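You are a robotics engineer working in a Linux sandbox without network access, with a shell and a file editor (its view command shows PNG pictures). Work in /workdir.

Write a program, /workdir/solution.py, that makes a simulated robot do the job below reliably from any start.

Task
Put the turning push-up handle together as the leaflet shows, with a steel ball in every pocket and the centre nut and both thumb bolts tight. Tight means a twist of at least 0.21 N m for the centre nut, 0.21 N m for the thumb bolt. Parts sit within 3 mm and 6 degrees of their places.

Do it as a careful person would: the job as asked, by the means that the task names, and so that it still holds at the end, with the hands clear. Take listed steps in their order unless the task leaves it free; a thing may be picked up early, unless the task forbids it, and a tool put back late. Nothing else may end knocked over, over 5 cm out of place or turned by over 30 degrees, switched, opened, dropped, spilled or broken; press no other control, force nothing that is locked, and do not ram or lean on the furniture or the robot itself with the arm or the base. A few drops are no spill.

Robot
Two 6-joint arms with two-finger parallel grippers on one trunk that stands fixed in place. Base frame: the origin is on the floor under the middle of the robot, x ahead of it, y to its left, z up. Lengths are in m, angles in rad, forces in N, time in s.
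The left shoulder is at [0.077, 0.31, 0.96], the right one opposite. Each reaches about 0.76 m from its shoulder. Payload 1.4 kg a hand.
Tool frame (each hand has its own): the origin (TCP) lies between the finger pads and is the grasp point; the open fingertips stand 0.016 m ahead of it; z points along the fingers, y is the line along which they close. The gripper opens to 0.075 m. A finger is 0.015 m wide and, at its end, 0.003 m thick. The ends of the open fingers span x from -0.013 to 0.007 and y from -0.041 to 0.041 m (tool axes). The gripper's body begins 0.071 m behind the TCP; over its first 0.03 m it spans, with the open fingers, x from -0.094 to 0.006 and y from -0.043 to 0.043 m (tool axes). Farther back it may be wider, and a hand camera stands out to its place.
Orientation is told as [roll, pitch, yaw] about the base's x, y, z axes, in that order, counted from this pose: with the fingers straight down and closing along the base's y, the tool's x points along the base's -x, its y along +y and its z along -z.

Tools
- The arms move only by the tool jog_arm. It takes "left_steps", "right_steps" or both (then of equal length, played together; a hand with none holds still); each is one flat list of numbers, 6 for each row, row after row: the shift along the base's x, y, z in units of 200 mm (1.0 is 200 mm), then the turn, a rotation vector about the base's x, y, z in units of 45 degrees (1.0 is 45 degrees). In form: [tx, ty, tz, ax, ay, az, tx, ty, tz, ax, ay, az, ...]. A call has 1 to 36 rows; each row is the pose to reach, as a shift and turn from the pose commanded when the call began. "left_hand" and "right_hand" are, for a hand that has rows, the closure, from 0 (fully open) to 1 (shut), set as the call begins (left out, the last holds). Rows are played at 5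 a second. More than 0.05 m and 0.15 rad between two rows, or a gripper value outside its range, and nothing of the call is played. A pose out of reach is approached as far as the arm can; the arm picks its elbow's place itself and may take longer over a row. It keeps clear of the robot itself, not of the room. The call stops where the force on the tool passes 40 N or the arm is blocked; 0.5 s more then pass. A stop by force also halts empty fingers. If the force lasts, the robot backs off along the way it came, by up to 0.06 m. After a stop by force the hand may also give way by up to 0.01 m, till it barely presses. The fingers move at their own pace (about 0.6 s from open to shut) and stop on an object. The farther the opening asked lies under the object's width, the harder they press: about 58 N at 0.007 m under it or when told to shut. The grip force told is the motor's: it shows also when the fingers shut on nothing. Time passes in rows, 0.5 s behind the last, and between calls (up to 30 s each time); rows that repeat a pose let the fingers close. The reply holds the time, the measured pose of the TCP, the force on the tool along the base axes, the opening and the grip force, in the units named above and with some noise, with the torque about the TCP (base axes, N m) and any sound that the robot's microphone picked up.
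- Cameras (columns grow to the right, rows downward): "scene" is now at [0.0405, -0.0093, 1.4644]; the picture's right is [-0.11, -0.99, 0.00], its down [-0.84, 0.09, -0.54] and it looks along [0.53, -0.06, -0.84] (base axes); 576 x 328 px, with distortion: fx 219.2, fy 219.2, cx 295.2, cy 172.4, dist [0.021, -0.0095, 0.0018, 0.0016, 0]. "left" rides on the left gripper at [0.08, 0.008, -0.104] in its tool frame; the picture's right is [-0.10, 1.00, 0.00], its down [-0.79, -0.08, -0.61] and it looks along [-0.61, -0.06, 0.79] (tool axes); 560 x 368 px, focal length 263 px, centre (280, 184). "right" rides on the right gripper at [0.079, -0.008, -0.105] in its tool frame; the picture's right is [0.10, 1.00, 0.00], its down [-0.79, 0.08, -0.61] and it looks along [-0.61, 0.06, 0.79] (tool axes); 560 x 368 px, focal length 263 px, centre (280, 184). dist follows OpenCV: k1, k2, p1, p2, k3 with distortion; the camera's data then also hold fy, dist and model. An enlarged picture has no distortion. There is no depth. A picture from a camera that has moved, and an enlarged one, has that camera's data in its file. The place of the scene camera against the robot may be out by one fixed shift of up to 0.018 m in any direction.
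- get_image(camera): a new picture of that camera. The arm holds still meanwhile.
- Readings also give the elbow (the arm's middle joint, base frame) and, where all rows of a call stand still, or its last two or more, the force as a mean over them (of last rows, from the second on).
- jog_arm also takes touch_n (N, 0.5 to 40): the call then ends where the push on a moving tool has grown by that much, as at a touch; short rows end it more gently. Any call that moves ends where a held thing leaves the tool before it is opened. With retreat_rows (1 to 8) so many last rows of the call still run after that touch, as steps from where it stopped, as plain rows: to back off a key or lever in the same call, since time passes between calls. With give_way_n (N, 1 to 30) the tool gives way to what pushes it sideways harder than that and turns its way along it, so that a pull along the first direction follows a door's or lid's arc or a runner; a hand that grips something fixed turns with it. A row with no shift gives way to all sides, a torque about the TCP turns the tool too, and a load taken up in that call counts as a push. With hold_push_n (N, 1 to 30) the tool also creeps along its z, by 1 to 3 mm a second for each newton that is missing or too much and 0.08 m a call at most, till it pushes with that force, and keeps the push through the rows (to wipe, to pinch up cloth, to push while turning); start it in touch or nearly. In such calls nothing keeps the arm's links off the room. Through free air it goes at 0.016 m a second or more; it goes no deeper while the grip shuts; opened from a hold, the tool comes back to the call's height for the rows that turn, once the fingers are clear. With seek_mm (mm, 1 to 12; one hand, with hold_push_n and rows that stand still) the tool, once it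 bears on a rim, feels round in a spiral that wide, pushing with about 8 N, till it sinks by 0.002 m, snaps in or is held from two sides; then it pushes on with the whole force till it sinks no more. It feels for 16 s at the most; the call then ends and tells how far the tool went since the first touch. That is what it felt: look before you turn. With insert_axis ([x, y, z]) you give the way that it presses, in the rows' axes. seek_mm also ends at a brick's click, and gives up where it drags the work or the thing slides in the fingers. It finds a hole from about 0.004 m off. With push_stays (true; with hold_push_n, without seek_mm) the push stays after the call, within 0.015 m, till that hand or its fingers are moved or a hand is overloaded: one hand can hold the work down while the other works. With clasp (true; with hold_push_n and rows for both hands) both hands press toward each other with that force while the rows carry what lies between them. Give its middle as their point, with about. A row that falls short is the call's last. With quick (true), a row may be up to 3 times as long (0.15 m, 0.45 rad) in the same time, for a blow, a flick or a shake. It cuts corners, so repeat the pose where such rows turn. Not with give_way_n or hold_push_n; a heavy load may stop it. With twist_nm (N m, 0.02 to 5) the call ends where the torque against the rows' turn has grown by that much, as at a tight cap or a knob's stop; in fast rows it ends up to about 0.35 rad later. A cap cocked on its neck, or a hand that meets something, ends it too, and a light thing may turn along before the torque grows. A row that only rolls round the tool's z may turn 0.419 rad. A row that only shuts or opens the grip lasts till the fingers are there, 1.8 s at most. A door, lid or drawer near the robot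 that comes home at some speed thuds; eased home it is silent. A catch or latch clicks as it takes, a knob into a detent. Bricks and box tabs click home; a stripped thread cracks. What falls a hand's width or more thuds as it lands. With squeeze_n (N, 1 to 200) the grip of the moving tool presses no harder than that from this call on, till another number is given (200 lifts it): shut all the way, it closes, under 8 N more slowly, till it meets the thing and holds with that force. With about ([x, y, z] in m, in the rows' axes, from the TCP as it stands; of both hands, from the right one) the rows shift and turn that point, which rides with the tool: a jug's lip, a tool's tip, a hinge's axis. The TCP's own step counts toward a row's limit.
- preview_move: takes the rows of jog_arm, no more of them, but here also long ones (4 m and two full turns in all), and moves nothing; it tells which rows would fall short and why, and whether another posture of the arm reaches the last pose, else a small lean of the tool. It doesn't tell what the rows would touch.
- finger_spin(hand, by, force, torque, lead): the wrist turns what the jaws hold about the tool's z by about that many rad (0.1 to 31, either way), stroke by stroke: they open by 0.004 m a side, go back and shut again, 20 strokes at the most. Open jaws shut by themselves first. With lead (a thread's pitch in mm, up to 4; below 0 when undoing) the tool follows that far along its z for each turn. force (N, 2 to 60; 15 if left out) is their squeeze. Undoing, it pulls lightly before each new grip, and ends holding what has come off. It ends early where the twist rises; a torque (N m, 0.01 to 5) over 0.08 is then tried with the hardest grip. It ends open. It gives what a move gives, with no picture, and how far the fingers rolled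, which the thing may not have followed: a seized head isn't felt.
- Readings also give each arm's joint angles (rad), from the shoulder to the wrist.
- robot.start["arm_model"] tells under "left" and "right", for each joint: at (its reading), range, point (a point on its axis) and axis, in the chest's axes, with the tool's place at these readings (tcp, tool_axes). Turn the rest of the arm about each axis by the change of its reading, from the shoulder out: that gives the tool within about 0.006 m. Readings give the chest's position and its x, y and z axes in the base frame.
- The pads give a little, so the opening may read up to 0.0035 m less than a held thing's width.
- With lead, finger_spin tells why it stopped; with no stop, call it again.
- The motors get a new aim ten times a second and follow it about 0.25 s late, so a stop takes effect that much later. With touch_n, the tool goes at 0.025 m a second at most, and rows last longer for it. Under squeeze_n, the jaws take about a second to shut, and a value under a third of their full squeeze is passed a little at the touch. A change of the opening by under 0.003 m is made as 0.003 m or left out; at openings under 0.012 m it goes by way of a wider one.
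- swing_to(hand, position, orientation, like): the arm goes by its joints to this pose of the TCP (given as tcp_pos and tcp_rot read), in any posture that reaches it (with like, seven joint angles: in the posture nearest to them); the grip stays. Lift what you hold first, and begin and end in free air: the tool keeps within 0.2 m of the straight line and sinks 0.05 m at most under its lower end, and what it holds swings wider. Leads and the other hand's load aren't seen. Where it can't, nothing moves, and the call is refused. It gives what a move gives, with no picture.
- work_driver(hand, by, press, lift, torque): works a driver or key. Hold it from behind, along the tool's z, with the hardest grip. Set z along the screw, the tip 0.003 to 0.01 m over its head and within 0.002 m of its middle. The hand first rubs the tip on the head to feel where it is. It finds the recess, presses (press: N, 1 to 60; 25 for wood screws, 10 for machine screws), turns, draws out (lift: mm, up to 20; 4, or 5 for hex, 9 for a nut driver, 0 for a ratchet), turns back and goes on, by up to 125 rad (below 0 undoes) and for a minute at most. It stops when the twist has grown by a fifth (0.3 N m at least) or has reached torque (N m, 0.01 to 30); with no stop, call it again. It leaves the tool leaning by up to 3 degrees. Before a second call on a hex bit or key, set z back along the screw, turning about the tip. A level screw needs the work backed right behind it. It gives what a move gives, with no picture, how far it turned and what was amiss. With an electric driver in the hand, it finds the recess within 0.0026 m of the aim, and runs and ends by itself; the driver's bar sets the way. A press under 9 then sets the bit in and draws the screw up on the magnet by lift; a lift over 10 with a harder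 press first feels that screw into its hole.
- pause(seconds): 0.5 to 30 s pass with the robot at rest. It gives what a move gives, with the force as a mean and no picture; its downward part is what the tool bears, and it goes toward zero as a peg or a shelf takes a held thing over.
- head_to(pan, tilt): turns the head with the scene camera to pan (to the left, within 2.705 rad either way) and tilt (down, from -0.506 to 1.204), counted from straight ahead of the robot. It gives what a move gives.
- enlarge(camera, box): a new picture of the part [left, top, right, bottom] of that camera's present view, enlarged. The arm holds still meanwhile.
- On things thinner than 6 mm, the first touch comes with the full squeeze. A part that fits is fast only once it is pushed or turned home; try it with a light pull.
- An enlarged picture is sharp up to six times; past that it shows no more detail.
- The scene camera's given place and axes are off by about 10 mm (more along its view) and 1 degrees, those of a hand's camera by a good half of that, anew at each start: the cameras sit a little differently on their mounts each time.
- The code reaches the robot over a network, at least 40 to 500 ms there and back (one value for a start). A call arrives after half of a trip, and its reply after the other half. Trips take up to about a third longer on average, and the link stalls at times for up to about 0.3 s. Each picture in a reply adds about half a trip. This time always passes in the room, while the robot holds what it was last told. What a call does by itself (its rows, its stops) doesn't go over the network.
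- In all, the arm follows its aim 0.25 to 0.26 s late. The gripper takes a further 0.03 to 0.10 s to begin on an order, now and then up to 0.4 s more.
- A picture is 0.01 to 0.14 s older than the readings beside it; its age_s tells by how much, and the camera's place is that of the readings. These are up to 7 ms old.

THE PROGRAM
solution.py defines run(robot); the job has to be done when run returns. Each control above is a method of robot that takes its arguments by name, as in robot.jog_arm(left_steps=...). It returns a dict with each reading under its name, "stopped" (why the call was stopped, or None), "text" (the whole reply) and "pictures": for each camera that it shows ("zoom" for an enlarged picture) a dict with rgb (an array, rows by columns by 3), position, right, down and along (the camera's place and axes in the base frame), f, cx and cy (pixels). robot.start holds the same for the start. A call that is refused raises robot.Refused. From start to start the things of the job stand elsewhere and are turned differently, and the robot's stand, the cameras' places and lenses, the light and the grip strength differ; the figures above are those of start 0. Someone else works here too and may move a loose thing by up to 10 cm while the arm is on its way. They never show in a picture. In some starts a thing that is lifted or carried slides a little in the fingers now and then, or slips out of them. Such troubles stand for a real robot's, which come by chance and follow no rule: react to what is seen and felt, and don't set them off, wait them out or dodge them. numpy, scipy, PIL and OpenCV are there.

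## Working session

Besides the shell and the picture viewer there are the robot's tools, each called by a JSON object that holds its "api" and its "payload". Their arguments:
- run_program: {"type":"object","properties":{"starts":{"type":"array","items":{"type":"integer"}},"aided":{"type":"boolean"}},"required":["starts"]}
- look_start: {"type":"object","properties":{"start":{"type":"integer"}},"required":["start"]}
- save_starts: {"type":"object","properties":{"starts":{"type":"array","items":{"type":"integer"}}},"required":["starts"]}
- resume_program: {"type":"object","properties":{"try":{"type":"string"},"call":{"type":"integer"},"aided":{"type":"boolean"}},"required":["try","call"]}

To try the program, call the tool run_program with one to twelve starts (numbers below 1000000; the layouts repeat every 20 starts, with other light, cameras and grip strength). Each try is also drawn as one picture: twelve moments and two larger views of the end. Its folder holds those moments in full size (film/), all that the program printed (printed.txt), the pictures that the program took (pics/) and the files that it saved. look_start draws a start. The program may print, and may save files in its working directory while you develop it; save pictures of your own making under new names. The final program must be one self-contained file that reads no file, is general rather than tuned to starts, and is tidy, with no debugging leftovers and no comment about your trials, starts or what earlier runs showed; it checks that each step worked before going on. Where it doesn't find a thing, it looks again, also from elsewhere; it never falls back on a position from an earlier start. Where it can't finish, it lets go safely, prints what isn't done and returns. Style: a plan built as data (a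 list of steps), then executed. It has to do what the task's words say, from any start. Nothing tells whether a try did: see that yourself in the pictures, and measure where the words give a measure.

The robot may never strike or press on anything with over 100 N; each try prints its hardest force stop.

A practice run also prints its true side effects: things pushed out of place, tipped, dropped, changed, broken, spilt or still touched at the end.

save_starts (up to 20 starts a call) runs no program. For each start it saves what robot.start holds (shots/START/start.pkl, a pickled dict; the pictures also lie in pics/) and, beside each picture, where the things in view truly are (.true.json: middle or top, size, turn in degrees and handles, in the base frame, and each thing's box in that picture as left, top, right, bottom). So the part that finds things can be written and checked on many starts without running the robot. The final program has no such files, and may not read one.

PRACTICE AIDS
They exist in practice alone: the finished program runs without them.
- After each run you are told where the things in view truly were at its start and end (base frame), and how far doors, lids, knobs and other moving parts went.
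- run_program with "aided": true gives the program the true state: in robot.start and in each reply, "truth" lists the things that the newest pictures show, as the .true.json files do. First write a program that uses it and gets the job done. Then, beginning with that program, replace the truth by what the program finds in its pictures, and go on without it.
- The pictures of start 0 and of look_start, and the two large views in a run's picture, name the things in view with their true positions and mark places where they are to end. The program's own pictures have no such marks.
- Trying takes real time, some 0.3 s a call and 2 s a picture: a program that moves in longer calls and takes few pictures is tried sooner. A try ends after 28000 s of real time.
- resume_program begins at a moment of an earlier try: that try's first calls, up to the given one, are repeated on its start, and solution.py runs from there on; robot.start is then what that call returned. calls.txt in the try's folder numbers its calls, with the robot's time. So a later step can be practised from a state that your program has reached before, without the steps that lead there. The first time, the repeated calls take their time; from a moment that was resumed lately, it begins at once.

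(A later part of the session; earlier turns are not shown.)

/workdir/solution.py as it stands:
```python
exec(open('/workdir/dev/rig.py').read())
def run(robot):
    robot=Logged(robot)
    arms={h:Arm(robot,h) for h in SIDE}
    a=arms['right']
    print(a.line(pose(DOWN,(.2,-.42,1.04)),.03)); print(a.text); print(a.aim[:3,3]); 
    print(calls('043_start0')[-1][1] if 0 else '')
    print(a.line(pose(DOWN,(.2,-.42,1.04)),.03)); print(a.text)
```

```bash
        arm.relax()
        arm.back_off(0.035)
        bench.see_handle(arm, disc)
        found = bench.measure(arm, base)
        height = (disc.pose - found.pose)[2, 3]
        note("  disc height", mm(height))  # DEV
        base.pose = shifted(disc.pose @ inv(pose(disc.pose[:3, :3])) @ pose(base.pose[:3, :3]), -DISC_SEAT * EZ)
        if found.quality > base.kind.clear and height < DISC_SEAT + 0.0025:
            return
    raise Trouble("the disc doesn't go home")


def start_nut(bench):
    base, disc = bench.handle["base"], bench.handle["disc"]

    def at(height):
        return shifted(base.pose, height * EZ)

    arm = bench.fetch(NUT, alike(NUT, at(STUD_TOP - 0.008)), 0.04)
    for height in (0.022, 0.007, 0.007):
        hover(bench, arm, lambda: at(STUD_TOP), height, disc)
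        if height < 0.01 and feel_in(bench, arm, at(STUD_TOP), 0.003):
            break
    else:
        raise Trouble("the nut doesn't go on the stud")
    lower(arm, bench.tool_for(arm, at(STUD_TOP - 0.008)))
    place = standing(base.pose[:2, 3], heading(arm.held[:3, 0]), at(STUD_TOP - 0.008)[2, 3])
    arm.relax()
    check_seated(bench, arm, "nut", bench.let_go(arm, place), turn=0.3)


UPRIGHT_WAY = [  # rows, then tilt (degrees), shift inward, height, push inward and push down at their end
    (0, 9, -0.003, 0.004, 0, 0), (6, 9, -0.003, -0.001, 0, 0.7), (12, 9, 0.001, -0.002, 1.0, 1.5),
    (14, 0, 0, -0.005, 0.3, 2.0), (8, 0, 0, -0.0085, 0, 3.0), (4, 0, 0, -0.0085, 0, 0.5)]


def fit_upright(bench, side):
    """Sets the upright's foot tilted into the socket's mouth, draws it against the rim and rights it."""
    disc = bench.handle["disc"]

    def at(height):
        return disc.pose @ pose(p=(side * SOCKET_X, 0, height))

    arm = bench.fetch(UPRIGHT, alike(UPRIGHT, at(SOCKET_FLOOR)), 0.045)
    for attempt in range(4):
        hover(bench, arm, lambda: at(SOCKET_TOP), 0.022, disc)
        level, mouth = bench.tool_for(arm, at(SOCKET_TOP)), at(SOCKET_TOP)[:3, 3]
        inward = rz((0, 0, 0.5, -0.5)[attempt]) @ unit((shoulder(arm.hand) - mouth) * (1, 1, 0))

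        def tilted(angle, along, height):
            return shifted(turned(level, angle * DEG * np.cross(EZ, inward), mouth), along * inward + height * EZ)

        arm.line(tilted(9, -0.003, 0.016), 0.005)
        arm.come_to(tilted(*UPRIGHT_WAY[0][1:4]))
        keys = np.vstack([np.linspace(a[1:], b[1:], b[0] + 1)[1:] for a, b in zip(UPRIGHT_WAY, UPRIGHT_WAY[1:])])
        lag = arm.lag()
        arm.play([arm.bearing(tilted(*key[:3]), key[3] * inward - key[4] * EZ, mouth) + lag for key in keys])
        note("  foot", mm((arm.held - at(SOCKET_FLOOR))[:3, 3]), round(tilt(arm.held) / DEG, 1))  # DEV
        if (arm.held - at(SOCKET_FLOOR))[2, 3] < 0.003:
            check_seated(bench, arm, ("upright", side), bench.let_go(arm, at(SOCKET_FLOOR)))
            return
        arm.relax()
        arm.back_off(0.025)
    raise Trouble("the upright doesn't go into its socket")


UPRIGHT_PAIR = Shape().join(UPRIGHT.shape, (SOCKET_X, 0, 0)).join(UPRIGHT.shape, (-SOCKET_X, 0, 0))


def see_uprights(bench, arm, over):
    """Measures the uprights from both sides of the held bar, whose tool pose over them is `over`."""
    disc, uprights = bench.handle["disc"], [bench.handle["upright", side] for side in (1, -1)]
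    points, views = np.vstack([apply(part.pose, skin(UPRIGHT)) for part in uprights]), []
    across = unit(over[:3, 1] * (1, 1, 0))
    for aside in (0.033, -0.033):
        poses = np.array([shifted(over, share * aside * across + 0.005 * EZ) for share in (1, 0.7, 0.4, 0)])
        free = bench.room.clearance(arm, poses, arm.gap, load=arm.load, grip=arm.grip) > 0.006
        arm.line(poses[np.argmax(free & (slack(arm.joints(poses)) > 0.04) | (np.arange(4) == 3))])
        views.append(arm.view(points, 0.01))
    pair = Thing(Kind("uprights", UPRIGHT_PAIR, [], 0.03, 0.07, 2), shifted(disc.pose, SOCKET_FLOOR * EZ))
    prior, screens = belief((0.003, 0.003, 0.002), (0.003, 0.003, 0.02)), bench.room.screens(pair, uprights)
    found = best_fit(views, UPRIGHT_PAIR, pair.pose, prior, screens, enough=0.75)
    note("  pair", round(found.quality, 2), found.count, mm(offset(pair.pose, found.pose)))  # DEV
    if found.quality < UPRIGHT.clear:
        raise Trouble("the uprights aren't where they were")
    bench.move_handle(disc, shifted(found.pose, -SOCKET_FLOOR * EZ))
    arm.line(over)


def fit_bar(bench):
    """Feels one end of the bar onto its spigot, and then, if it hasn't followed, swings the other end onto its own."""
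    disc = bench.handle["disc"]

    def at(height):
        T = shifted(disc.pose, (BAR_SEAT - DISC_SEAT + height) * EZ)
        return min(alike(BAR, T), key=lambda other: norm(offset(other, arm.way.target)[3:]))

    def slope():
        return abs(arm.held[2, 0])

    arm = bench.fetch(BAR, alike(BAR, shifted(disc.pose, (BAR_SEAT - DISC_SEAT) * EZ)), 0.04)
    spigot = SPIGOT_TOP - SHOULDER
    hover(bench, arm, lambda: at(0), 0.032, disc)
    for _ in range(5):
        see_uprights(bench, arm, bench.tool_for(arm, at(0.03)))
        arm.come_to(bench.tool_for(arm, at(0.012)))
        arm.open_to(0, 5, squeeze_n=6)
        bench.see_load(arm)
        level, middle = bench.tool_for(arm, at(spigot)), at(spigot)[:3, 3]
        feeler = Feeler(arm, level, middle)
        for sunk in feeler.pecks(20):
            note("  peck a", mm(feeler.landing()))  # DEV
            if sunk > 0.0008:
                bench.see_load(arm)
                if slope() > 1.8 * DEG or sunk > 0.0035:
                    break
        if slope() > 1.8 * DEG:
            low, high = sorted((apply(arm.held, (side * SOCKET_X, 0, 0)) for side in (1, -1)), key=lambda end: end[2])
            feeler.go_on_from_here(high)
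            for sunk in feeler.pecks(25, low, 0.003):
                note("  peck b", mm(feeler.landing()))  # DEV
                if sunk > 0.0018:
                    break
        arm.press(arm.tool, 4.0, middle)
        bench.see_load(arm)
        note("  bar", mm((arm.held - at(0))[:3, 3]), round(slope() / DEG, 1))  # DEV
        if slope() < 1.2 * DEG and (arm.held - at(0))[2, 3] < 0.002:
            arm.relax()
            check_seated(bench, arm, "bar", bench.let_go(arm, shifted(disc.pose, (BAR_SEAT - DISC_SEAT) * EZ), 0.014))
            return
        arm.play([arm.joints(shifted(level, height * EZ)) + feeler.lag for height in np.linspace(-0.003, 0.008, 6)])
        arm.open_to(0, 3, squeeze_n=SQUEEZE[BAR])
        arm.back_off(0.017)
        bench.see_load(arm)
    raise Trouble("the bar doesn't go onto the uprights")


def start_bolt(bench, side):
    """Feeds a bolt's tip into the upright's bore and lets the bolt slide down to the thread."""
    bar = bench.handle["bar"]

    def at(height):
        return bar.pose @ pose(p=(side * SOCKET_X, 0, height))

    mouth, home = SPIGOT_TOP - SHOULDER - BAR_HALF, BAR_HALF - BOLT_SHANK + 0.004
    arm = bench.fetch(BOLT, alike(BOLT, at(-0.022)), 0.05)
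    for height in (0.025, 0.013, 0.013, 0.013):
        hover(bench, arm, lambda: at(mouth), height, bar, at(BAR_HALF)[:3, 3] + 0.02 * np.r_[np.eye(3), -np.eye(3)])
        if height < 0.02 and feel_in(bench, arm, at(mouth), 0.0035, 8):
            break
    else:
        raise Trouble("the bolt doesn't go into its hole")
    lower(arm, bench.tool_for(arm, at(-0.02)))
    arm.relax()
    bolt = bench.let_go(arm, at(home), 0.017, unit(0.5 * EZ - arm.tool[:3, 2] * (1, 1, 0)))
    bench.handle["bolt", side] = bolt


def tighten(bench, name):
    """Turns a knob down stroke by stroke till it bears, then tightens it with the hardest grip."""
    knob = bench.handle[name]
    height, depth, lead = {NUT: (0.011, 0.006, 0.00125), BOLT: (BOLT_LENGTH - 0.004, 0.0045, 0.001)}[knob.kind]
    gap = 0.042

    def point():
        return apply(knob.pose, height * EZ)

    def at(yaw, rise=0.0):
        return stance.tool(yaw, point() + rise * EZ, depth)

    def look():
        found = bench.see_handle(arm, knob, point() + 0.016 * np.r_[np.eye(3), -np.eye(3)], turn=0.5,
                                 turns=(0, 0.35, 0.7), level=False)
        knob.pose = standing(knob.pose[:2, 3], heading(found.pose[:3, 0]), knob.pose[2, 3])

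    def twist():
        return (arm.torque + np.cross(arm.tool[:3, 3] - point(), arm.force))[2]

    def grip(squeeze):
        arm.come_to(at(stance.yaws[0]), stops=(0.0,))
        arm.open_to(0, 4, squeeze_n=squeeze)
        if abs(arm.gap - 0.029) > 0.005:
            raise Trouble(f"the fingers missed the {knob.kind.name}")

    def go_back(yaws):
        arm.open_to(gap, 2)
        arm.follow([at(yaw, 0.005) for yaw in yaws[::-1]])

    stance = best_stance(bench.room, bench.arms, point(), depth, gap, [knob], (120, 60))
    if not stance:
        raise Trouble(f"the {knob.kind.name} is out of reach")
    arm, friction, press = stance.arm, [0.05], 8.0
    note(" stance", arm.hand, round(stance.cost, 2), round(stance.pitch / DEG), (stance.yaws[[0, -1]] / DEG).round())  # DEV
    bench.park(arm)
    arm.open_to(gap)
    bench.room.travel(arm, at(stance.yaws[0], 0.025))
    look()
    arm.come_to(at(stance.yaws[0], 0.006))
    total, bears = 0.0, False
    for stroke in itertools.count():
        if total > 12 * 2 * np.pi or press > 26:
            raise Trouble(f"the {knob.kind.name} doesn't get tight")
        if stroke % 2 == 0 or bears:
            look()
        grip(200 if bears else 20)
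        start = arm.tool
        if bears:
            reached = wrench_down(bench, stance, point(), press, twist, np.median(friction))
            if reached > TIGHT:
                break
            bears, press = reached > 0.12, press + 5 * (reached > 0.12)
        else:
            lag = arm.lag()
            bears = arm.play([arm.bearing(at(yaw), -1.5 * EZ, point()) + lag for yaw in stance.yaws[1:]], twist_nm=0.15)
            friction += [] if bears else [twist()]
        turn = -offset(start, arm.tool)[5]
        note("  stroke", stroke, round(turn / DEG), mm(offset(at(stance.yaws[0] - turn), arm.tool)[:3]), round(twist(), 2), arm.gap)  # DEV
        total += max(turn, 0.3)
        knob.pose = shifted(turned(knob.pose, -turn * EZ, point()), -lead * turn / (2 * np.pi) * EZ)
        go_back(stance.yaws[stance.yaws > stance.yaws[0] - turn - 0.05])
    arm.open_to(gap, 3)
    arm.back_off(0.03)


TIGHT = 0.34


def wrench_down(bench, stance, point, press, twist, friction):
    """Turns a gripped knob in small steps till the twist is well over what is asked; returns the twist reached.
    The hand presses down and pushes against the turn, so that the handle stays put."""
    arm, start, twists = stance.arm, stance.arm.tool, [0.0] * 3
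    lever = (point - bench.handle["base"].middle) * (1, 1, 0)
    counter = 0.8 * np.cross(EZ, lever) / (lever @ lever + 0.01 ** 2)
    for k, turn in enumerate(np.arange(0, np.ptp(stance.yaws), 2.5 * DEG)):
        now = max(np.mean(twists[-3:]), 0)
        force = (press + 12 * now) * min(1, (k + 1) / 2) * -EZ + now * counter
        arm.play([arm.bearing(turned(start, -turn * EZ, point), force, point, -now)] * 3)
        twists.append(twist() - friction)
        note("   wrench", k, round(twists[-1], 2), round(offset(start, arm.tool)[5] / DEG, 1), mm(offset(turned(start, -turn * EZ, point), arm.tool)[:3]), arm.force)  # DEV
        if np.mean(twists[-3:]) > TIGHT or k > 11 and np.mean(twists[-3:]) < np.mean(twists[-10:-7]) + 0.01:
            break
    arm.relax()
    return np.mean(twists[-3:])


def hands_clear(bench):
    bench.park()
E
cat > src/m_plan.py <<'E'
# ---------------------------------------------------------------- the plan

@dataclass
class Step:
    what: str
    action: callable
    arguments: tuple = ()


PLAN = [
    Step("find the parts", Bench.survey),
    Step("calibrate the arms", calibrate_arms),
    *(Step(f"put ball {count} into a pocket", fill_pocket, (count,)) for count in range(1, 7)),
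    Step("see that every pocket holds a ball", count_balls),
    Step("put the bush on the stud", fit_bush),
    Step("put the disc on the bush", fit_disc),
    Step("press the disc home", press_disc),
    Step("put the nut on the stud", start_nut),
    Step("tighten the nut", tighten, ("nut",)),
    Step("put the first upright into its socket", fit_upright, (1,)),
    Step("put the second upright into its socket", fit_upright, (-1,)),
    Step("put the bar on the uprights", fit_bar),
    Step("put the first bolt in", start_bolt, (1,)),
    Step("tighten the first bolt", tighten, (("bolt", 1),)),
    Step("put the second bolt in", start_bolt, (-1,)),
    Step("tighten the second bolt", tighten, (("bolt", -1),)),
    Step("take the hands away", hands_clear),
]
TRIES = 5


def carry_out(bench, step):
    """Does a step; after any trouble the hands let go, everything is looked at anew and the step is begun again."""
    for attempt in range(TRIES):
        try:
            if attempt:
                bench.make_safe()
                bench.survey()
            step.action(bench, *step.arguments)
            return True
        except (Trouble, bench.robot.Refused) as trouble:
            print(f"{step.what}: {trouble}")
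    return False


def run(robot):
    bench = Bench(robot)
    for index, step in enumerate(PLAN):
        if not carry_out(bench, step):
            print("Not done: " + "; ".join(left.what for left in PLAN[index:]))
            try:
                bench.make_safe()
            except (Trouble, robot.Refused) as trouble:
                print(f"while letting go: {trouble}")
            return
    print("The handle is put together.")
E
python - <<'E'
p='/workdir/src/h_grasp.py'; s=open(p).read()
s=s.replace('''    target: np.ndarray

''','''    target: np.ndarray

    def tool_at(self, place):
        return place @ self.grasp

''',1)
open(p,'w').write(s)
E
cat > dev/rig.py <<'E'
"""Dev harness: logging proxy, notes, checkpoints."""
import glob,pickle,json,sys,time,os,traceback
def note(*a): print(*a)
def brief(t): return ' | '.join(l for l in t.split('\n') if l and not l.startswith(('left_','right_','chest','head pan','clock','left joints','right joints')))[:300]
def mm(x): return (np.array(x)*1000).round(1)
for _f in sorted(glob.glob(os.environ.get('SRC',globals().get('SRC','/workdir/src'))+'/*.py')): exec(compile(open(_f).read(),_f,'exec'))
np.set_printoptions(precision=3,suppress=True,linewidth=170,legacy='1.25')
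KINDS={k.name:k for k in (BASE,BALL,BUSH,NUT,UPRIGHT,DISC,BAR,BOLT,TRAY,REST,BLOCK)}
NAMES={'handle base':BASE,'steel ball':BALL,'bronze bush':BUSH,'centre nut':NUT,'upright':UPRIGHT,'turning disc':DISC,'grip bar':BAR,'thumb bolt':BOLT}
class Logged:
    def __init__(s,robot):
        s.robot=robot; s.start=robot.start; s.Refused=robot.Refused; s.n=0; s.pics=0; s.f=open('calls.pkl','wb'); s.truth=robot.start.get('truth') or []; s.last=robot.start
        s.dump('start',{},robot.start)
    def dump(s,name,k,r):
        e={a:b for a,b in r.items() if a!='pictures'}
        e['pictures']={c:{a:b for a,b in p.items() if a!='rgb'} for c,p in r.get('pictures',{}).items()}
        pickle.dump((name,k,e),s.f); s.f.flush()
    def __getattr__(s,name):
        def call(**k):
            r=getattr(s.robot,name)(**k); s.n+=1; s.dump(name,k,r)
            if 'clock' in r: s.last=r
            if r.get('truth'): s.truth=r['truth']
            if name=='jog_arm':
                t=brief(r['text'])
                if any(w in t for w in ('thud','crack','click','sound','micro')): print('   SOUND',s.n,t)
            return r
        return call
def calls(folder):
    f=open(f'/workdir/runs/{folder}/calls.pkl','rb'); out=[]
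    while True:
        try: out.append(pickle.load(f))
        except EOFError: return out
def slants(way): return [round(float(np.degrees(np.arccos(-(T@way.grasp)[2,2])))) for T in (way.origin,way.target)]
def surveyed(bench,finder):
    low={}
    for n,sc,ok,_ in finder.log:
        if ok: low[n]=min(low.get(n,9),sc)
    miss=[k.name for k,n in STOCK.items() if sum(t.kind is k for t in bench.room.things)<n]
    print('  survey base',bench.handle['base'].middle,'weak',{k:v for k,v in low.items() if v<.4},'missing',miss,'built',len(bench.handle))
    if not os.path.exists('map.pkl'): pickle.dump(dict(rgb=finder.view.rgb,f=finder.view.f,cx=finder.view.centre[0]+.5,cy=finder.view.centre[1]+.5,**dict(zip(('right','down','along','position'),finder.view.told[:3].T))),open('map.pkl','wb'))
def ball_dev(bench,arm,ball): pass
class P_(pickle.Pickler):
    def persistent_id(s,o):
        if isinstance(o,Kind): return o.name
        if isinstance(o,Logged): return 'robot'
def save(bench,name):
    def enc(o):
        if isinstance(o,Kind): return ('K',o.name)
    ids={}
    def conv(o):
        if isinstance(o,Kind): return ('$kind',o.name)
        if isinstance(o,Logged): return ('$robot',)
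        if type(o).__name__ in ('Bench','Room','Arm','Thing','Table','Way'):
            if id(o) in ids: return ('$ref',id(o))
            ids[id(o)]=1; return ('$obj',id(o),type(o).__name__,{k:conv(v) for k,v in vars(o).items()})
        if isinstance(o,list): return [conv(v) for v in o]
        if isinstance(o,dict): return {k:conv(v) for k,v in o.items()}
        return o
    pickle.dump(conv(bench),open(name,'wb'))
def load(path,robot=None):
    objs={}
    def back(o):
        if isinstance(o,tuple) and len(o) and isinstance(o[0],str) and o[0][0]=='$':
            if o[0]=='$kind': return KINDS[o[1]]
            if o[0]=='$robot': return robot
            if o[0]=='$ref': return objs[o[1]]
            x=objs[o[1]]=object.__new__(globals()[o[2]])
            for k,v in o[3].items(): setattr(x,k,back(v))
            return x
        if isinstance(o,list): return [back(v) for v in o]
        if isinstance(o,dict): return {k:back(v) for k,v in o.items()}
        return o
    return back(pickle.load(open(path,'rb')))
def truth_near(robot,bench):
    b=[t for t in robot.truth if t['name']=='handle base'] ; c=np.array(b[0]['centre']) if b else bench.handle['base'].middle
    return ' '.join(f"{t['name'].split()[-1]}{mm(np.array(t['centre'])-c*(1,1,0)-(0,0,.74)).round().astype(int).tolist()}{'t%d'%t['tilt'] if t['tilt'] else ''}".replace(' ','') for t in robot.truth if t['name'] in NAMES and norm((np.array(t['centre'])-c)[:2])<.08 and (t['name']!='steel ball' or 'bush' not in bench.handle))
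def dev_run(robot,resume=None,upto=99):
    robot=Logged(robot); first=0; t0=time.time()
    if resume:
        folder,first=resume; bench=load(f'/workdir/runs/{folder}/step{first}.pkl',robot)
    else: bench=Bench(robot)
    for index,step in list(enumerate(PLAN))[first:upto]:
        save(bench,f'step{index}.pkl'); print(f'STEP {index} {step.what} @call {robot.n} t={time.time()-t0:.0f}')
        try: ok=carry_out(bench,step)
        except Exception: print('CRASH',traceback.format_exc()[-900:]); return
        if robot.truth and index>1: print('  TRUTH',truth_near(robot,bench))
        if not ok:
            print('FAILED',index,step.what)
            try: bench.make_safe()
            except Trouble as e: print('safe',e)
            return
    save(bench,f'step{upto}.pkl'); print('DONE @call',robot.n,f't={time.time()-t0:.0f}')
E
cat > dev/mk.sh <<'E'
#!/bin/bash
# usage: mk.sh 'resume,upto args'  -> snapshot of src + solution stub
n=$(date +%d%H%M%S); cp -r /workdir/src /workdir/snap/$n
cat > /workdir/solution.py <<F
SRC='/workdir/snap/$n'
exec(open('/workdir/dev/rig.py').read())
$2
def run(robot): dev_run(robot,$1)
F
E
chmod +x dev/mk.sh; mkdir -p snap
cat > dev/t30.py <<'E'
exec(open('/workdir/dev/off.py').read())
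M=pickle.load(open('dev/maps.pkl','rb')); st=ostate('013_start10')
for h in SIDE: print(inverse(h,PARKED[h]),slack(inverse(h,PARKED[h])))
for s in map(int,sys.argv[1:]):
    b=object.__new__(Bench); b.robot=None; b.room=Room(); b.head_error=None; b.handle={}; b.blanks=[]; b.arms=[oarm(st,h) for h in SIDE]; b.park=lambda *a:0
    for a in b.arms: a.assume(np.zeros(18))
    head_picture=lambda r: View(M[s]); os.chdir('/tmp'); b.survey(); base=b.handle['base']; out=[]
    def go(kind,targets,rise,prices=0.):
        for t in b.loose(kind):
            t0=time.time(); e=Errand(b.room,t,grasps_for(kind),targets,rise,prices); w=e.best(b.arms)
            out.append(f"{kind.name} "+(f"{w.arm.hand[0]}{w.cost:.1f}{slants(w)}".replace(' ','') if w else 'NONE'))
            if not w:
                got=[]; b.take=lambda w: got.append(w); b.put_down=lambda *a:0
                try: b.move_within_reach([e]); out[-1]+=f"->{got[0].arm.hand[0]}{got[0].cost:.1f}{slants(got[0])}w{got[0].width}({time.time()-t0:.0f}s)".replace(' ','')
                except Trouble: out[-1]+='!!!'
        for t in b.loose(kind): b.room.things.remove(t)
        return w
    def add(name,kind,T): b.handle[name]=Thing(kind,T); b.room.things.append(b.handle[name])
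    t1=time.time()
    go(BALL,alike(BALL,b.pocket(0)),.03); go(BUSH,alike(BUSH,shifted(base.pose,.012*EZ)),.06)
    tg=alike(DISC,shifted(base.pose,.028*EZ)); pr=np.tile([foresight(b,T) for T in tg[:18]],2); out.append(f'prices {pr.min():.1f}-{pr.max():.1f}')
    w=go(DISC,tg,.05,pr-pr.min()); D=w.target if w else tg[pr.argmin()]; add('disc',DISC,D)
    z=best_stance(b.room,b.arms,D[:3,3]+.011*EZ,0,.026,[base],(0,)); out.append(f'press {z.arm.hand[0]}{z.cost:.1f}p{z.pitch/DEG:.0f}')
    go(NUT,alike(NUT,shifted(base.pose,.046*EZ)),.04)
    z=best_stance(b.room,b.arms,base.pose[:3,3]+.05*EZ,.006,.042,[],(120,60)); out.append(f'screw {z.arm.hand[0]}{z.cost:.1f}p{z.pitch/DEG:.0f}s{np.ptp(z.yaws)/DEG:.0f}' if z else 'screw NONE')
    go(UPRIGHT,alike(UPRIGHT,D@pose(p=(SOCKET_X,0,.017))),.045)
    for sd in (1,-1): add(('u',sd),UPRIGHT,D@pose(p=(sd*SOCKET_X,0,.017)))
    B=shifted(D,(BAR_SEAT-DISC_SEAT)*EZ); go(BAR,alike(BAR,B),.04); add('bar',BAR,B)
    far=max((1,-1),key=lambda sd:norm(apply(B,(sd*SOCKET_X,0,0))-shoulder('right')))
    go(BOLT,alike(BOLT,B@pose(p=(far*SOCKET_X,0,-.022))),.05)
    for sd in (1,-1):
        z=best_stance(b.room,b.arms,apply(B,(sd*SOCKET_X,0,.02)),.0045,.042,[],(120,60)); out.append(f'screw {z.arm.hand[0]}{z.cost:.1f}p{z.pitch/DEG:.0f}s{np.ptp(z.yaws)/DEG:.0f}' if z else 'screw NONE')
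    print(s,f'{time.time()-t1:.0f}s',', '.join(out))
E
sed -i 's/a.load=a.grip=None; a.told/a.load=a.grip=a.way=None; a.told/' dev/off.py
(python dev/t30.py 5 6 7 8 9 > /tmp/b.txt 2>&1 &) ; python dev/t30.py 0 1 2 3 4 2>&1 | grep -v survey; sleep 20; grep -v survey /tmp/b.txt
```

```text
[ 0.635 -0.3    0.223 -0.269 -0.046 -0.127] 0.23381047923790052
[-0.635 -0.3    0.223 -0.269  0.046  0.127] 0.23381047923790052
0 10s ball l2.9[30,30], ball l2.9[30,30], ball l2.9[30,30], ball l2.9[30,30], ball r2.3[20,20], ball r2.3[20,20], bush l1.1[30,30], prices 0.9-1.3, disc r0.1[10,10], press r0.6p0, nut l1.2[30,30], screw r0.2p12s120, upright l0.4[10,10], upright l0.4[10,10], bar r2.0[41,41], bolt NONE->r5.3[48,48]w0.006(2s), bolt NONE->r2.8[18,18]w0.029(3s), screw l0.9p20s60, screw r1.9p20s60
1 8s ball l2.0[0,0], ball l2.0[0,0], ball l2.0[0,0], ball l2.0[0,0], ball l2.1[0,0], ball l2.0[0,0], bush l0.3[0,0], prices 0.5-1.2, disc r0.3[10,10], press r0.6p0, nut l0.4[0,0], screw r0.3p12s120, upright l0.1[10,10], upright l0.1[10,10], bar r1.8[24,22], bolt r2.0[28,55], bolt r2.2[28,55], screw l0.9p20s60, screw r1.0p20s60
2 10s ball l2.3[20,20], ball l2.1[0,0], ball l1.8[0,0], ball l1.8[0,0], ball l1.7[0,0], ball l1.7[0,0], bush l1.1[30,30], prices 0.8-4.8, disc r0.1[10,10], press l0.5p0, nut l0.3[10,10], screw l0.2p12s120, upright l0.3[10,10], upright l0.3[10,10], bar r2.2[31,30], bolt NONE!!!, bolt NONE->r3.9[17,18]w0.006(2s), screw r1.6p40s60, screw r0.8p12s60
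3 9s ball l1.7[0,0], ball l1.7[0,0], ball l1.7[0,0], ball l1.7[0,0], ball l1.9[0,0], ball l1.7[0,0], bush l0.2[0,0], prices 0.3-4.2, disc l0.0[0,0], press l0.5p0, nut l0.2[0,0], screw l0.1p0s120, upright l0.0[0,0], upright l0.0[0,0], bar r0.5[20,20], bolt r2.4[28,55], bolt r2.6[28,55], screw l0.9p0s60, screw r0.7p12s60
4 13s ball l1.8[0,0], ball l1.7[0,0], ball l1.7[0,0], ball l1.7[0,0], ball l1.7[0,0], ball l1.7[0,0], bush l0.2[0,0], prices 0.5-4.6, disc r0.1[10,10], press l0.5p0, nut l0.2[0,0], screw l0.2p0s120, upright l0.1[10,10], upright l0.1[10,10], bar NONE!!!, bolt NONE->r3.1[19,20]w0.006(2s), bolt NONE->r2.9[18,18]w0.006(1s), screw l1.5p12s60, screw r0.8p12s60
[ 0.635 -0.3    0.223 -0.269 -0.046 -0.127] 0.23381047923790052
[-0.635 -0.3    0.223 -0.269  0.046  0.127] 0.23381047923790052
5 11s ball l1.7[0,0], ball l1.7[0,0], ball l1.7[0,0], ball l1.9[0,0], ball l1.7[0,0], ball l1.7[0,0], bush l0.2[0,0], prices 1.0-4.4, disc l0.1[10,10], press l0.5p0, nut l0.2[0,0], screw l0.1p0s120, upright l0.1[10,10], upright l0.1[10,10], bar l2.6[36,35], bolt NONE->r5.9[30,30]w0.006(1s), bolt NONE!!!, screw l1.3p12s60, screw r1.2p35s60
6 7s ball l2.9[30,30], ball l2.9[30,30], ball r2.1[10,10], ball l2.9[30,30], ball r2.1[10,10], ball r2.1[10,10], bush r0.3[10,10], prices 0.5-1.0, disc r0.1[0,0], press r0.5p0, nut l1.2[30,30], screw r0.3p12s120, upright l0.4[20,20], upright l0.4[20,20], bar r3.6[32,32], bolt NONE->r5.6[43,43]w0.029(1s), bolt r2.1[28,55], screw l0.9p20s60, screw r2.1p20s60
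7 8s ball l2.0[10,10], ball l1.7[0,0], ball l1.9[0,0], ball l1.7[0,0], ball l1.8[0,0], ball l1.7[0,0], bush l0.2[0,0], prices 0.6-4.2, disc l0.0[0,0], press l0.5p0, nut l0.2[0,0], screw l0.2p0s120, upright l0.0[0,0], upright l0.0[0,0], bar r1.2[30,30], bolt l2.7[29,55], bolt NONE->r2.5[13,13]w0.006(1s), screw l0.8p0s60, screw l0.8p0s60
8 11s ball l1.9[0,0], ball l1.8[0,0], ball l1.9[0,0], ball l1.9[0,0], ball l1.8[0,0], ball l1.8[0,0], bush l0.3[0,0], prices 1.2-4.8, disc l0.1[0,0], press l0.5p0, nut l0.3[0,0], screw l0.2p12s120, upright l0.1[10,10], upright l0.1[10,10], bar NONE!!!, bolt NONE->r2.8[18,18]w0.006(2s), bolt NONE!!!, screw l1.1p20s60, screw l1.7p20s60
9 8s ball l3.2[30,30], ball r2.1[10,10], ball r2.2[10,10], ball r2.1[10,10], ball l3.2[30,30], ball l3.2[30,30], bush l1.1[30,30], prices 0.5-1.0, disc r0.1[0,0], press r0.5p0, nut r1.2[30,30], screw r0.3p12s120, upright r0.8[30,30], upright l0.8[30,30], bar r0.6[12,10], bolt NONE->r4.8[40,39]w0.006(2s), bolt r3.4[29,55], screw l1.3p30s60, screw r1.2p12s60
```

```bash
cd /workdir; ls; wc -l src/*; cat dev/mk.sh; cat dev/rig.py
```

```text
dev
pics
runs
shots
snap
solution.py
src
start0
   168 src/a_geometry.py
   137 src/b_shapes.py
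   189 src/c_parts.py
   167 src/d_fit.py
   167 src/e_arm.py
   109 src/f_room.py
   125 src/g_calibrate.py
   165 src/h_grasp.py
    51 src/i_feel.py
   272 src/j_survey.py
   297 src/k_bench.py
   408 src/l_steps.py
    56 src/m_plan.py
  2311 total
#!/bin/bash
# usage: mk.sh 'resume,upto args'  -> snapshot of src + solution stub
n=$(date +%d%H%M%S); cp -r /workdir/src /workdir/snap/$n
cat > /workdir/solution.py <<F
SRC='/workdir/snap/$n'
exec(open('/workdir/dev/rig.py').read())
$2
def run(robot): dev_run(robot,$1)
F
"""Dev harness: logging proxy, notes, checkpoints."""
import glob,pickle,json,sys,time,os,traceback
def note(*a): print(*a)
def brief(t): return ' | '.join(l for l in t.split('\n') if l and not l.startswith(('left_','right_','chest','head pan','clock','left joints','right joints')))[:300]
def mm(x): return (np.array(x)*1000).round(1)
for _f in sorted(glob.glob(os.environ.get('SRC',globals().get('SRC','/workdir/src'))+'/*.py')): exec(compile(open(_f).read(),_f,'exec'))
np.set_printoptions(precision=3,suppress=True,linewidth=170,legacy='1.25')
KINDS={k.name:k for k in (BASE,BALL,BUSH,NUT,UPRIGHT,DISC,BAR,BOLT,TRAY,REST,BLOCK)}
NAMES={'handle base':BASE,'steel ball':BALL,'bronze bush':BUSH,'centre nut':NUT,'upright':UPRIGHT,'turning disc':DISC,'grip bar':BAR,'thumb bolt':BOLT}
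class Logged:
    def __init__(s,robot):
        s.robot=robot; s.start=robot.start; s.Refused=robot.Refused; s.n=0; s.pics=0; s.f=open('calls.pkl','wb'); s.truth=robot.start.get('truth') or []; s.last=robot.start
        s.dump('start',{},robot.start)
    def dump(s,name,k,r):
        e={a:b for a,b in r.items() if a!='pictures'}
        e['pictures']={c:{a:b for a,b in p.items() if a!='rgb'} for c,p in r.get('pictures',{}).items()}
        pickle.dump((name,k,e),s.f); s.f.flush()
    def __getattr__(s,name):
        def call(**k):
            r=getattr(s.robot,name)(**k); s.n+=1; s.dump(name,k,r)
            if 'clock' in r: s.last=r
            if r.get('truth'): s.truth=r['truth']
            if name=='jog_arm':
                t=brief(r['text'])
                if any(w in t for w in ('thud','crack','click','sound','micro')): print('   SOUND',s.n,t)
            return r
        return call
def calls(folder):
    f=open(f'/workdir/runs/{folder}/calls.pkl','rb'); out=[]
    while True:
        try: out.append(pickle.load(f))
        except EOFError: return out
def slants(way): return [round(float(np.degrees(np.arccos(-(T@way.grasp)[2,2])))) for T in (way.origin,way.target)]
def surveyed(bench,finder):
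    low={}
    for n,sc,ok,_ in finder.log:
        if ok: low[n]=min(low.get(n,9),sc)
    miss=[k.name for k,n in STOCK.items() if sum(t.kind is k for t in bench.room.things)<n]
    print('  survey base',bench.handle['base'].middle,'weak',{k:v for k,v in low.items() if v<.4},'missing',miss,'built',len(bench.handle))
    if not os.path.exists('map.pkl'): pickle.dump(dict(rgb=finder.view.rgb,f=finder.view.f,cx=finder.view.centre[0]+.5,cy=finder.view.centre[1]+.5,**dict(zip(('right','down','along','position'),finder.view.told[:3].T))),open('map.pkl','wb'))
def ball_dev(bench,arm,ball): pass
class P_(pickle.Pickler):
    def persistent_id(s,o):
        if isinstance(o,Kind): return o.name
        if isinstance(o,Logged): return 'robot'
def save(bench,name):
    def enc(o):
        if isinstance(o,Kind): return ('K',o.name)
    ids={}
    def conv(o):
        if isinstance(o,Kind): return ('$kind',o.name)
        if isinstance(o,Logged): return ('$robot',)
        if type(o).__name__ in ('Bench','Room','Arm','Thing','Table','Way'):
            if id(o) in ids: return ('$ref',id(o))
            ids[id(o)]=1; return ('$obj',id(o),type(o).__name__,{k:conv(v) for k,v in vars(o).items()})
        if isinstance(o,list): return [conv(v) for v in o]
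        if isinstance(o,dict): return {k:conv(v) for k,v in o.items()}
        return o
    pickle.dump(conv(bench),open(name,'wb'))
def load(path,robot=None):
    objs={}
    def back(o):
        if isinstance(o,tuple) and len(o) and isinstance(o[0],str) and o[0][0]=='$':
            if o[0]=='$kind': return KINDS[o[1]]
            if o[0]=='$robot': return robot
            if o[0]=='$ref': return objs[o[1]]
            x=objs[o[1]]=object.__new__(globals()[o[2]])
            for k,v in o[3].items(): setattr(x,k,back(v))
            return x
        if isinstance(o,list): return [back(v) for v in o]
        if isinstance(o,dict): return {k:back(v) for k,v in o.items()}
        return o
    return back(pickle.load(open(path,'rb')))
def truth_near(robot,bench):
    b=[t for t in robot.truth if t['name']=='handle base'] ; c=np.array(b[0]['centre']) if b else bench.handle['base'].middle
    return ' '.join(f"{t['name'].split()[-1]}{mm(np.array(t['centre'])-c*(1,1,0)-(0,0,.74)).round().astype(int).tolist()}{'t%d'%t['tilt'] if t['tilt'] else ''}".replace(' ','') for t in robot.truth if t['name'] in NAMES and norm((np.array(t['centre'])-c)[:2])<.08 and (t['name']!='steel ball' or 'bush' not in bench.handle))
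def dev_run(robot,resume=None,upto=99):
    robot=Logged(robot); first=0; t0=time.time()
    if resume:
        folder,first=resume; bench=load(f'/workdir/runs/{folder}/step{first}.pkl',robot)
    else: bench=Bench(robot)
    for index,step in list(enumerate(PLAN))[first:upto]:
        save(bench,f'step{index}.pkl'); print(f'STEP {index} {step.what} @call {robot.n} t={time.time()-t0:.0f}')
        try: ok=carry_out(bench,step)
        except Exception: print('CRASH',traceback.format_exc()[-900:]); return
        if robot.truth and index>1: print('  TRUTH',truth_near(robot,bench))
        if not ok:
            print('FAILED',index,step.what)
            try: bench.make_safe()
            except Trouble as e: print('safe',e)
            return
    save(bench,f'step{upto}.pkl'); print('DONE @call',robot.n,f't={time.time()-t0:.0f}')
```

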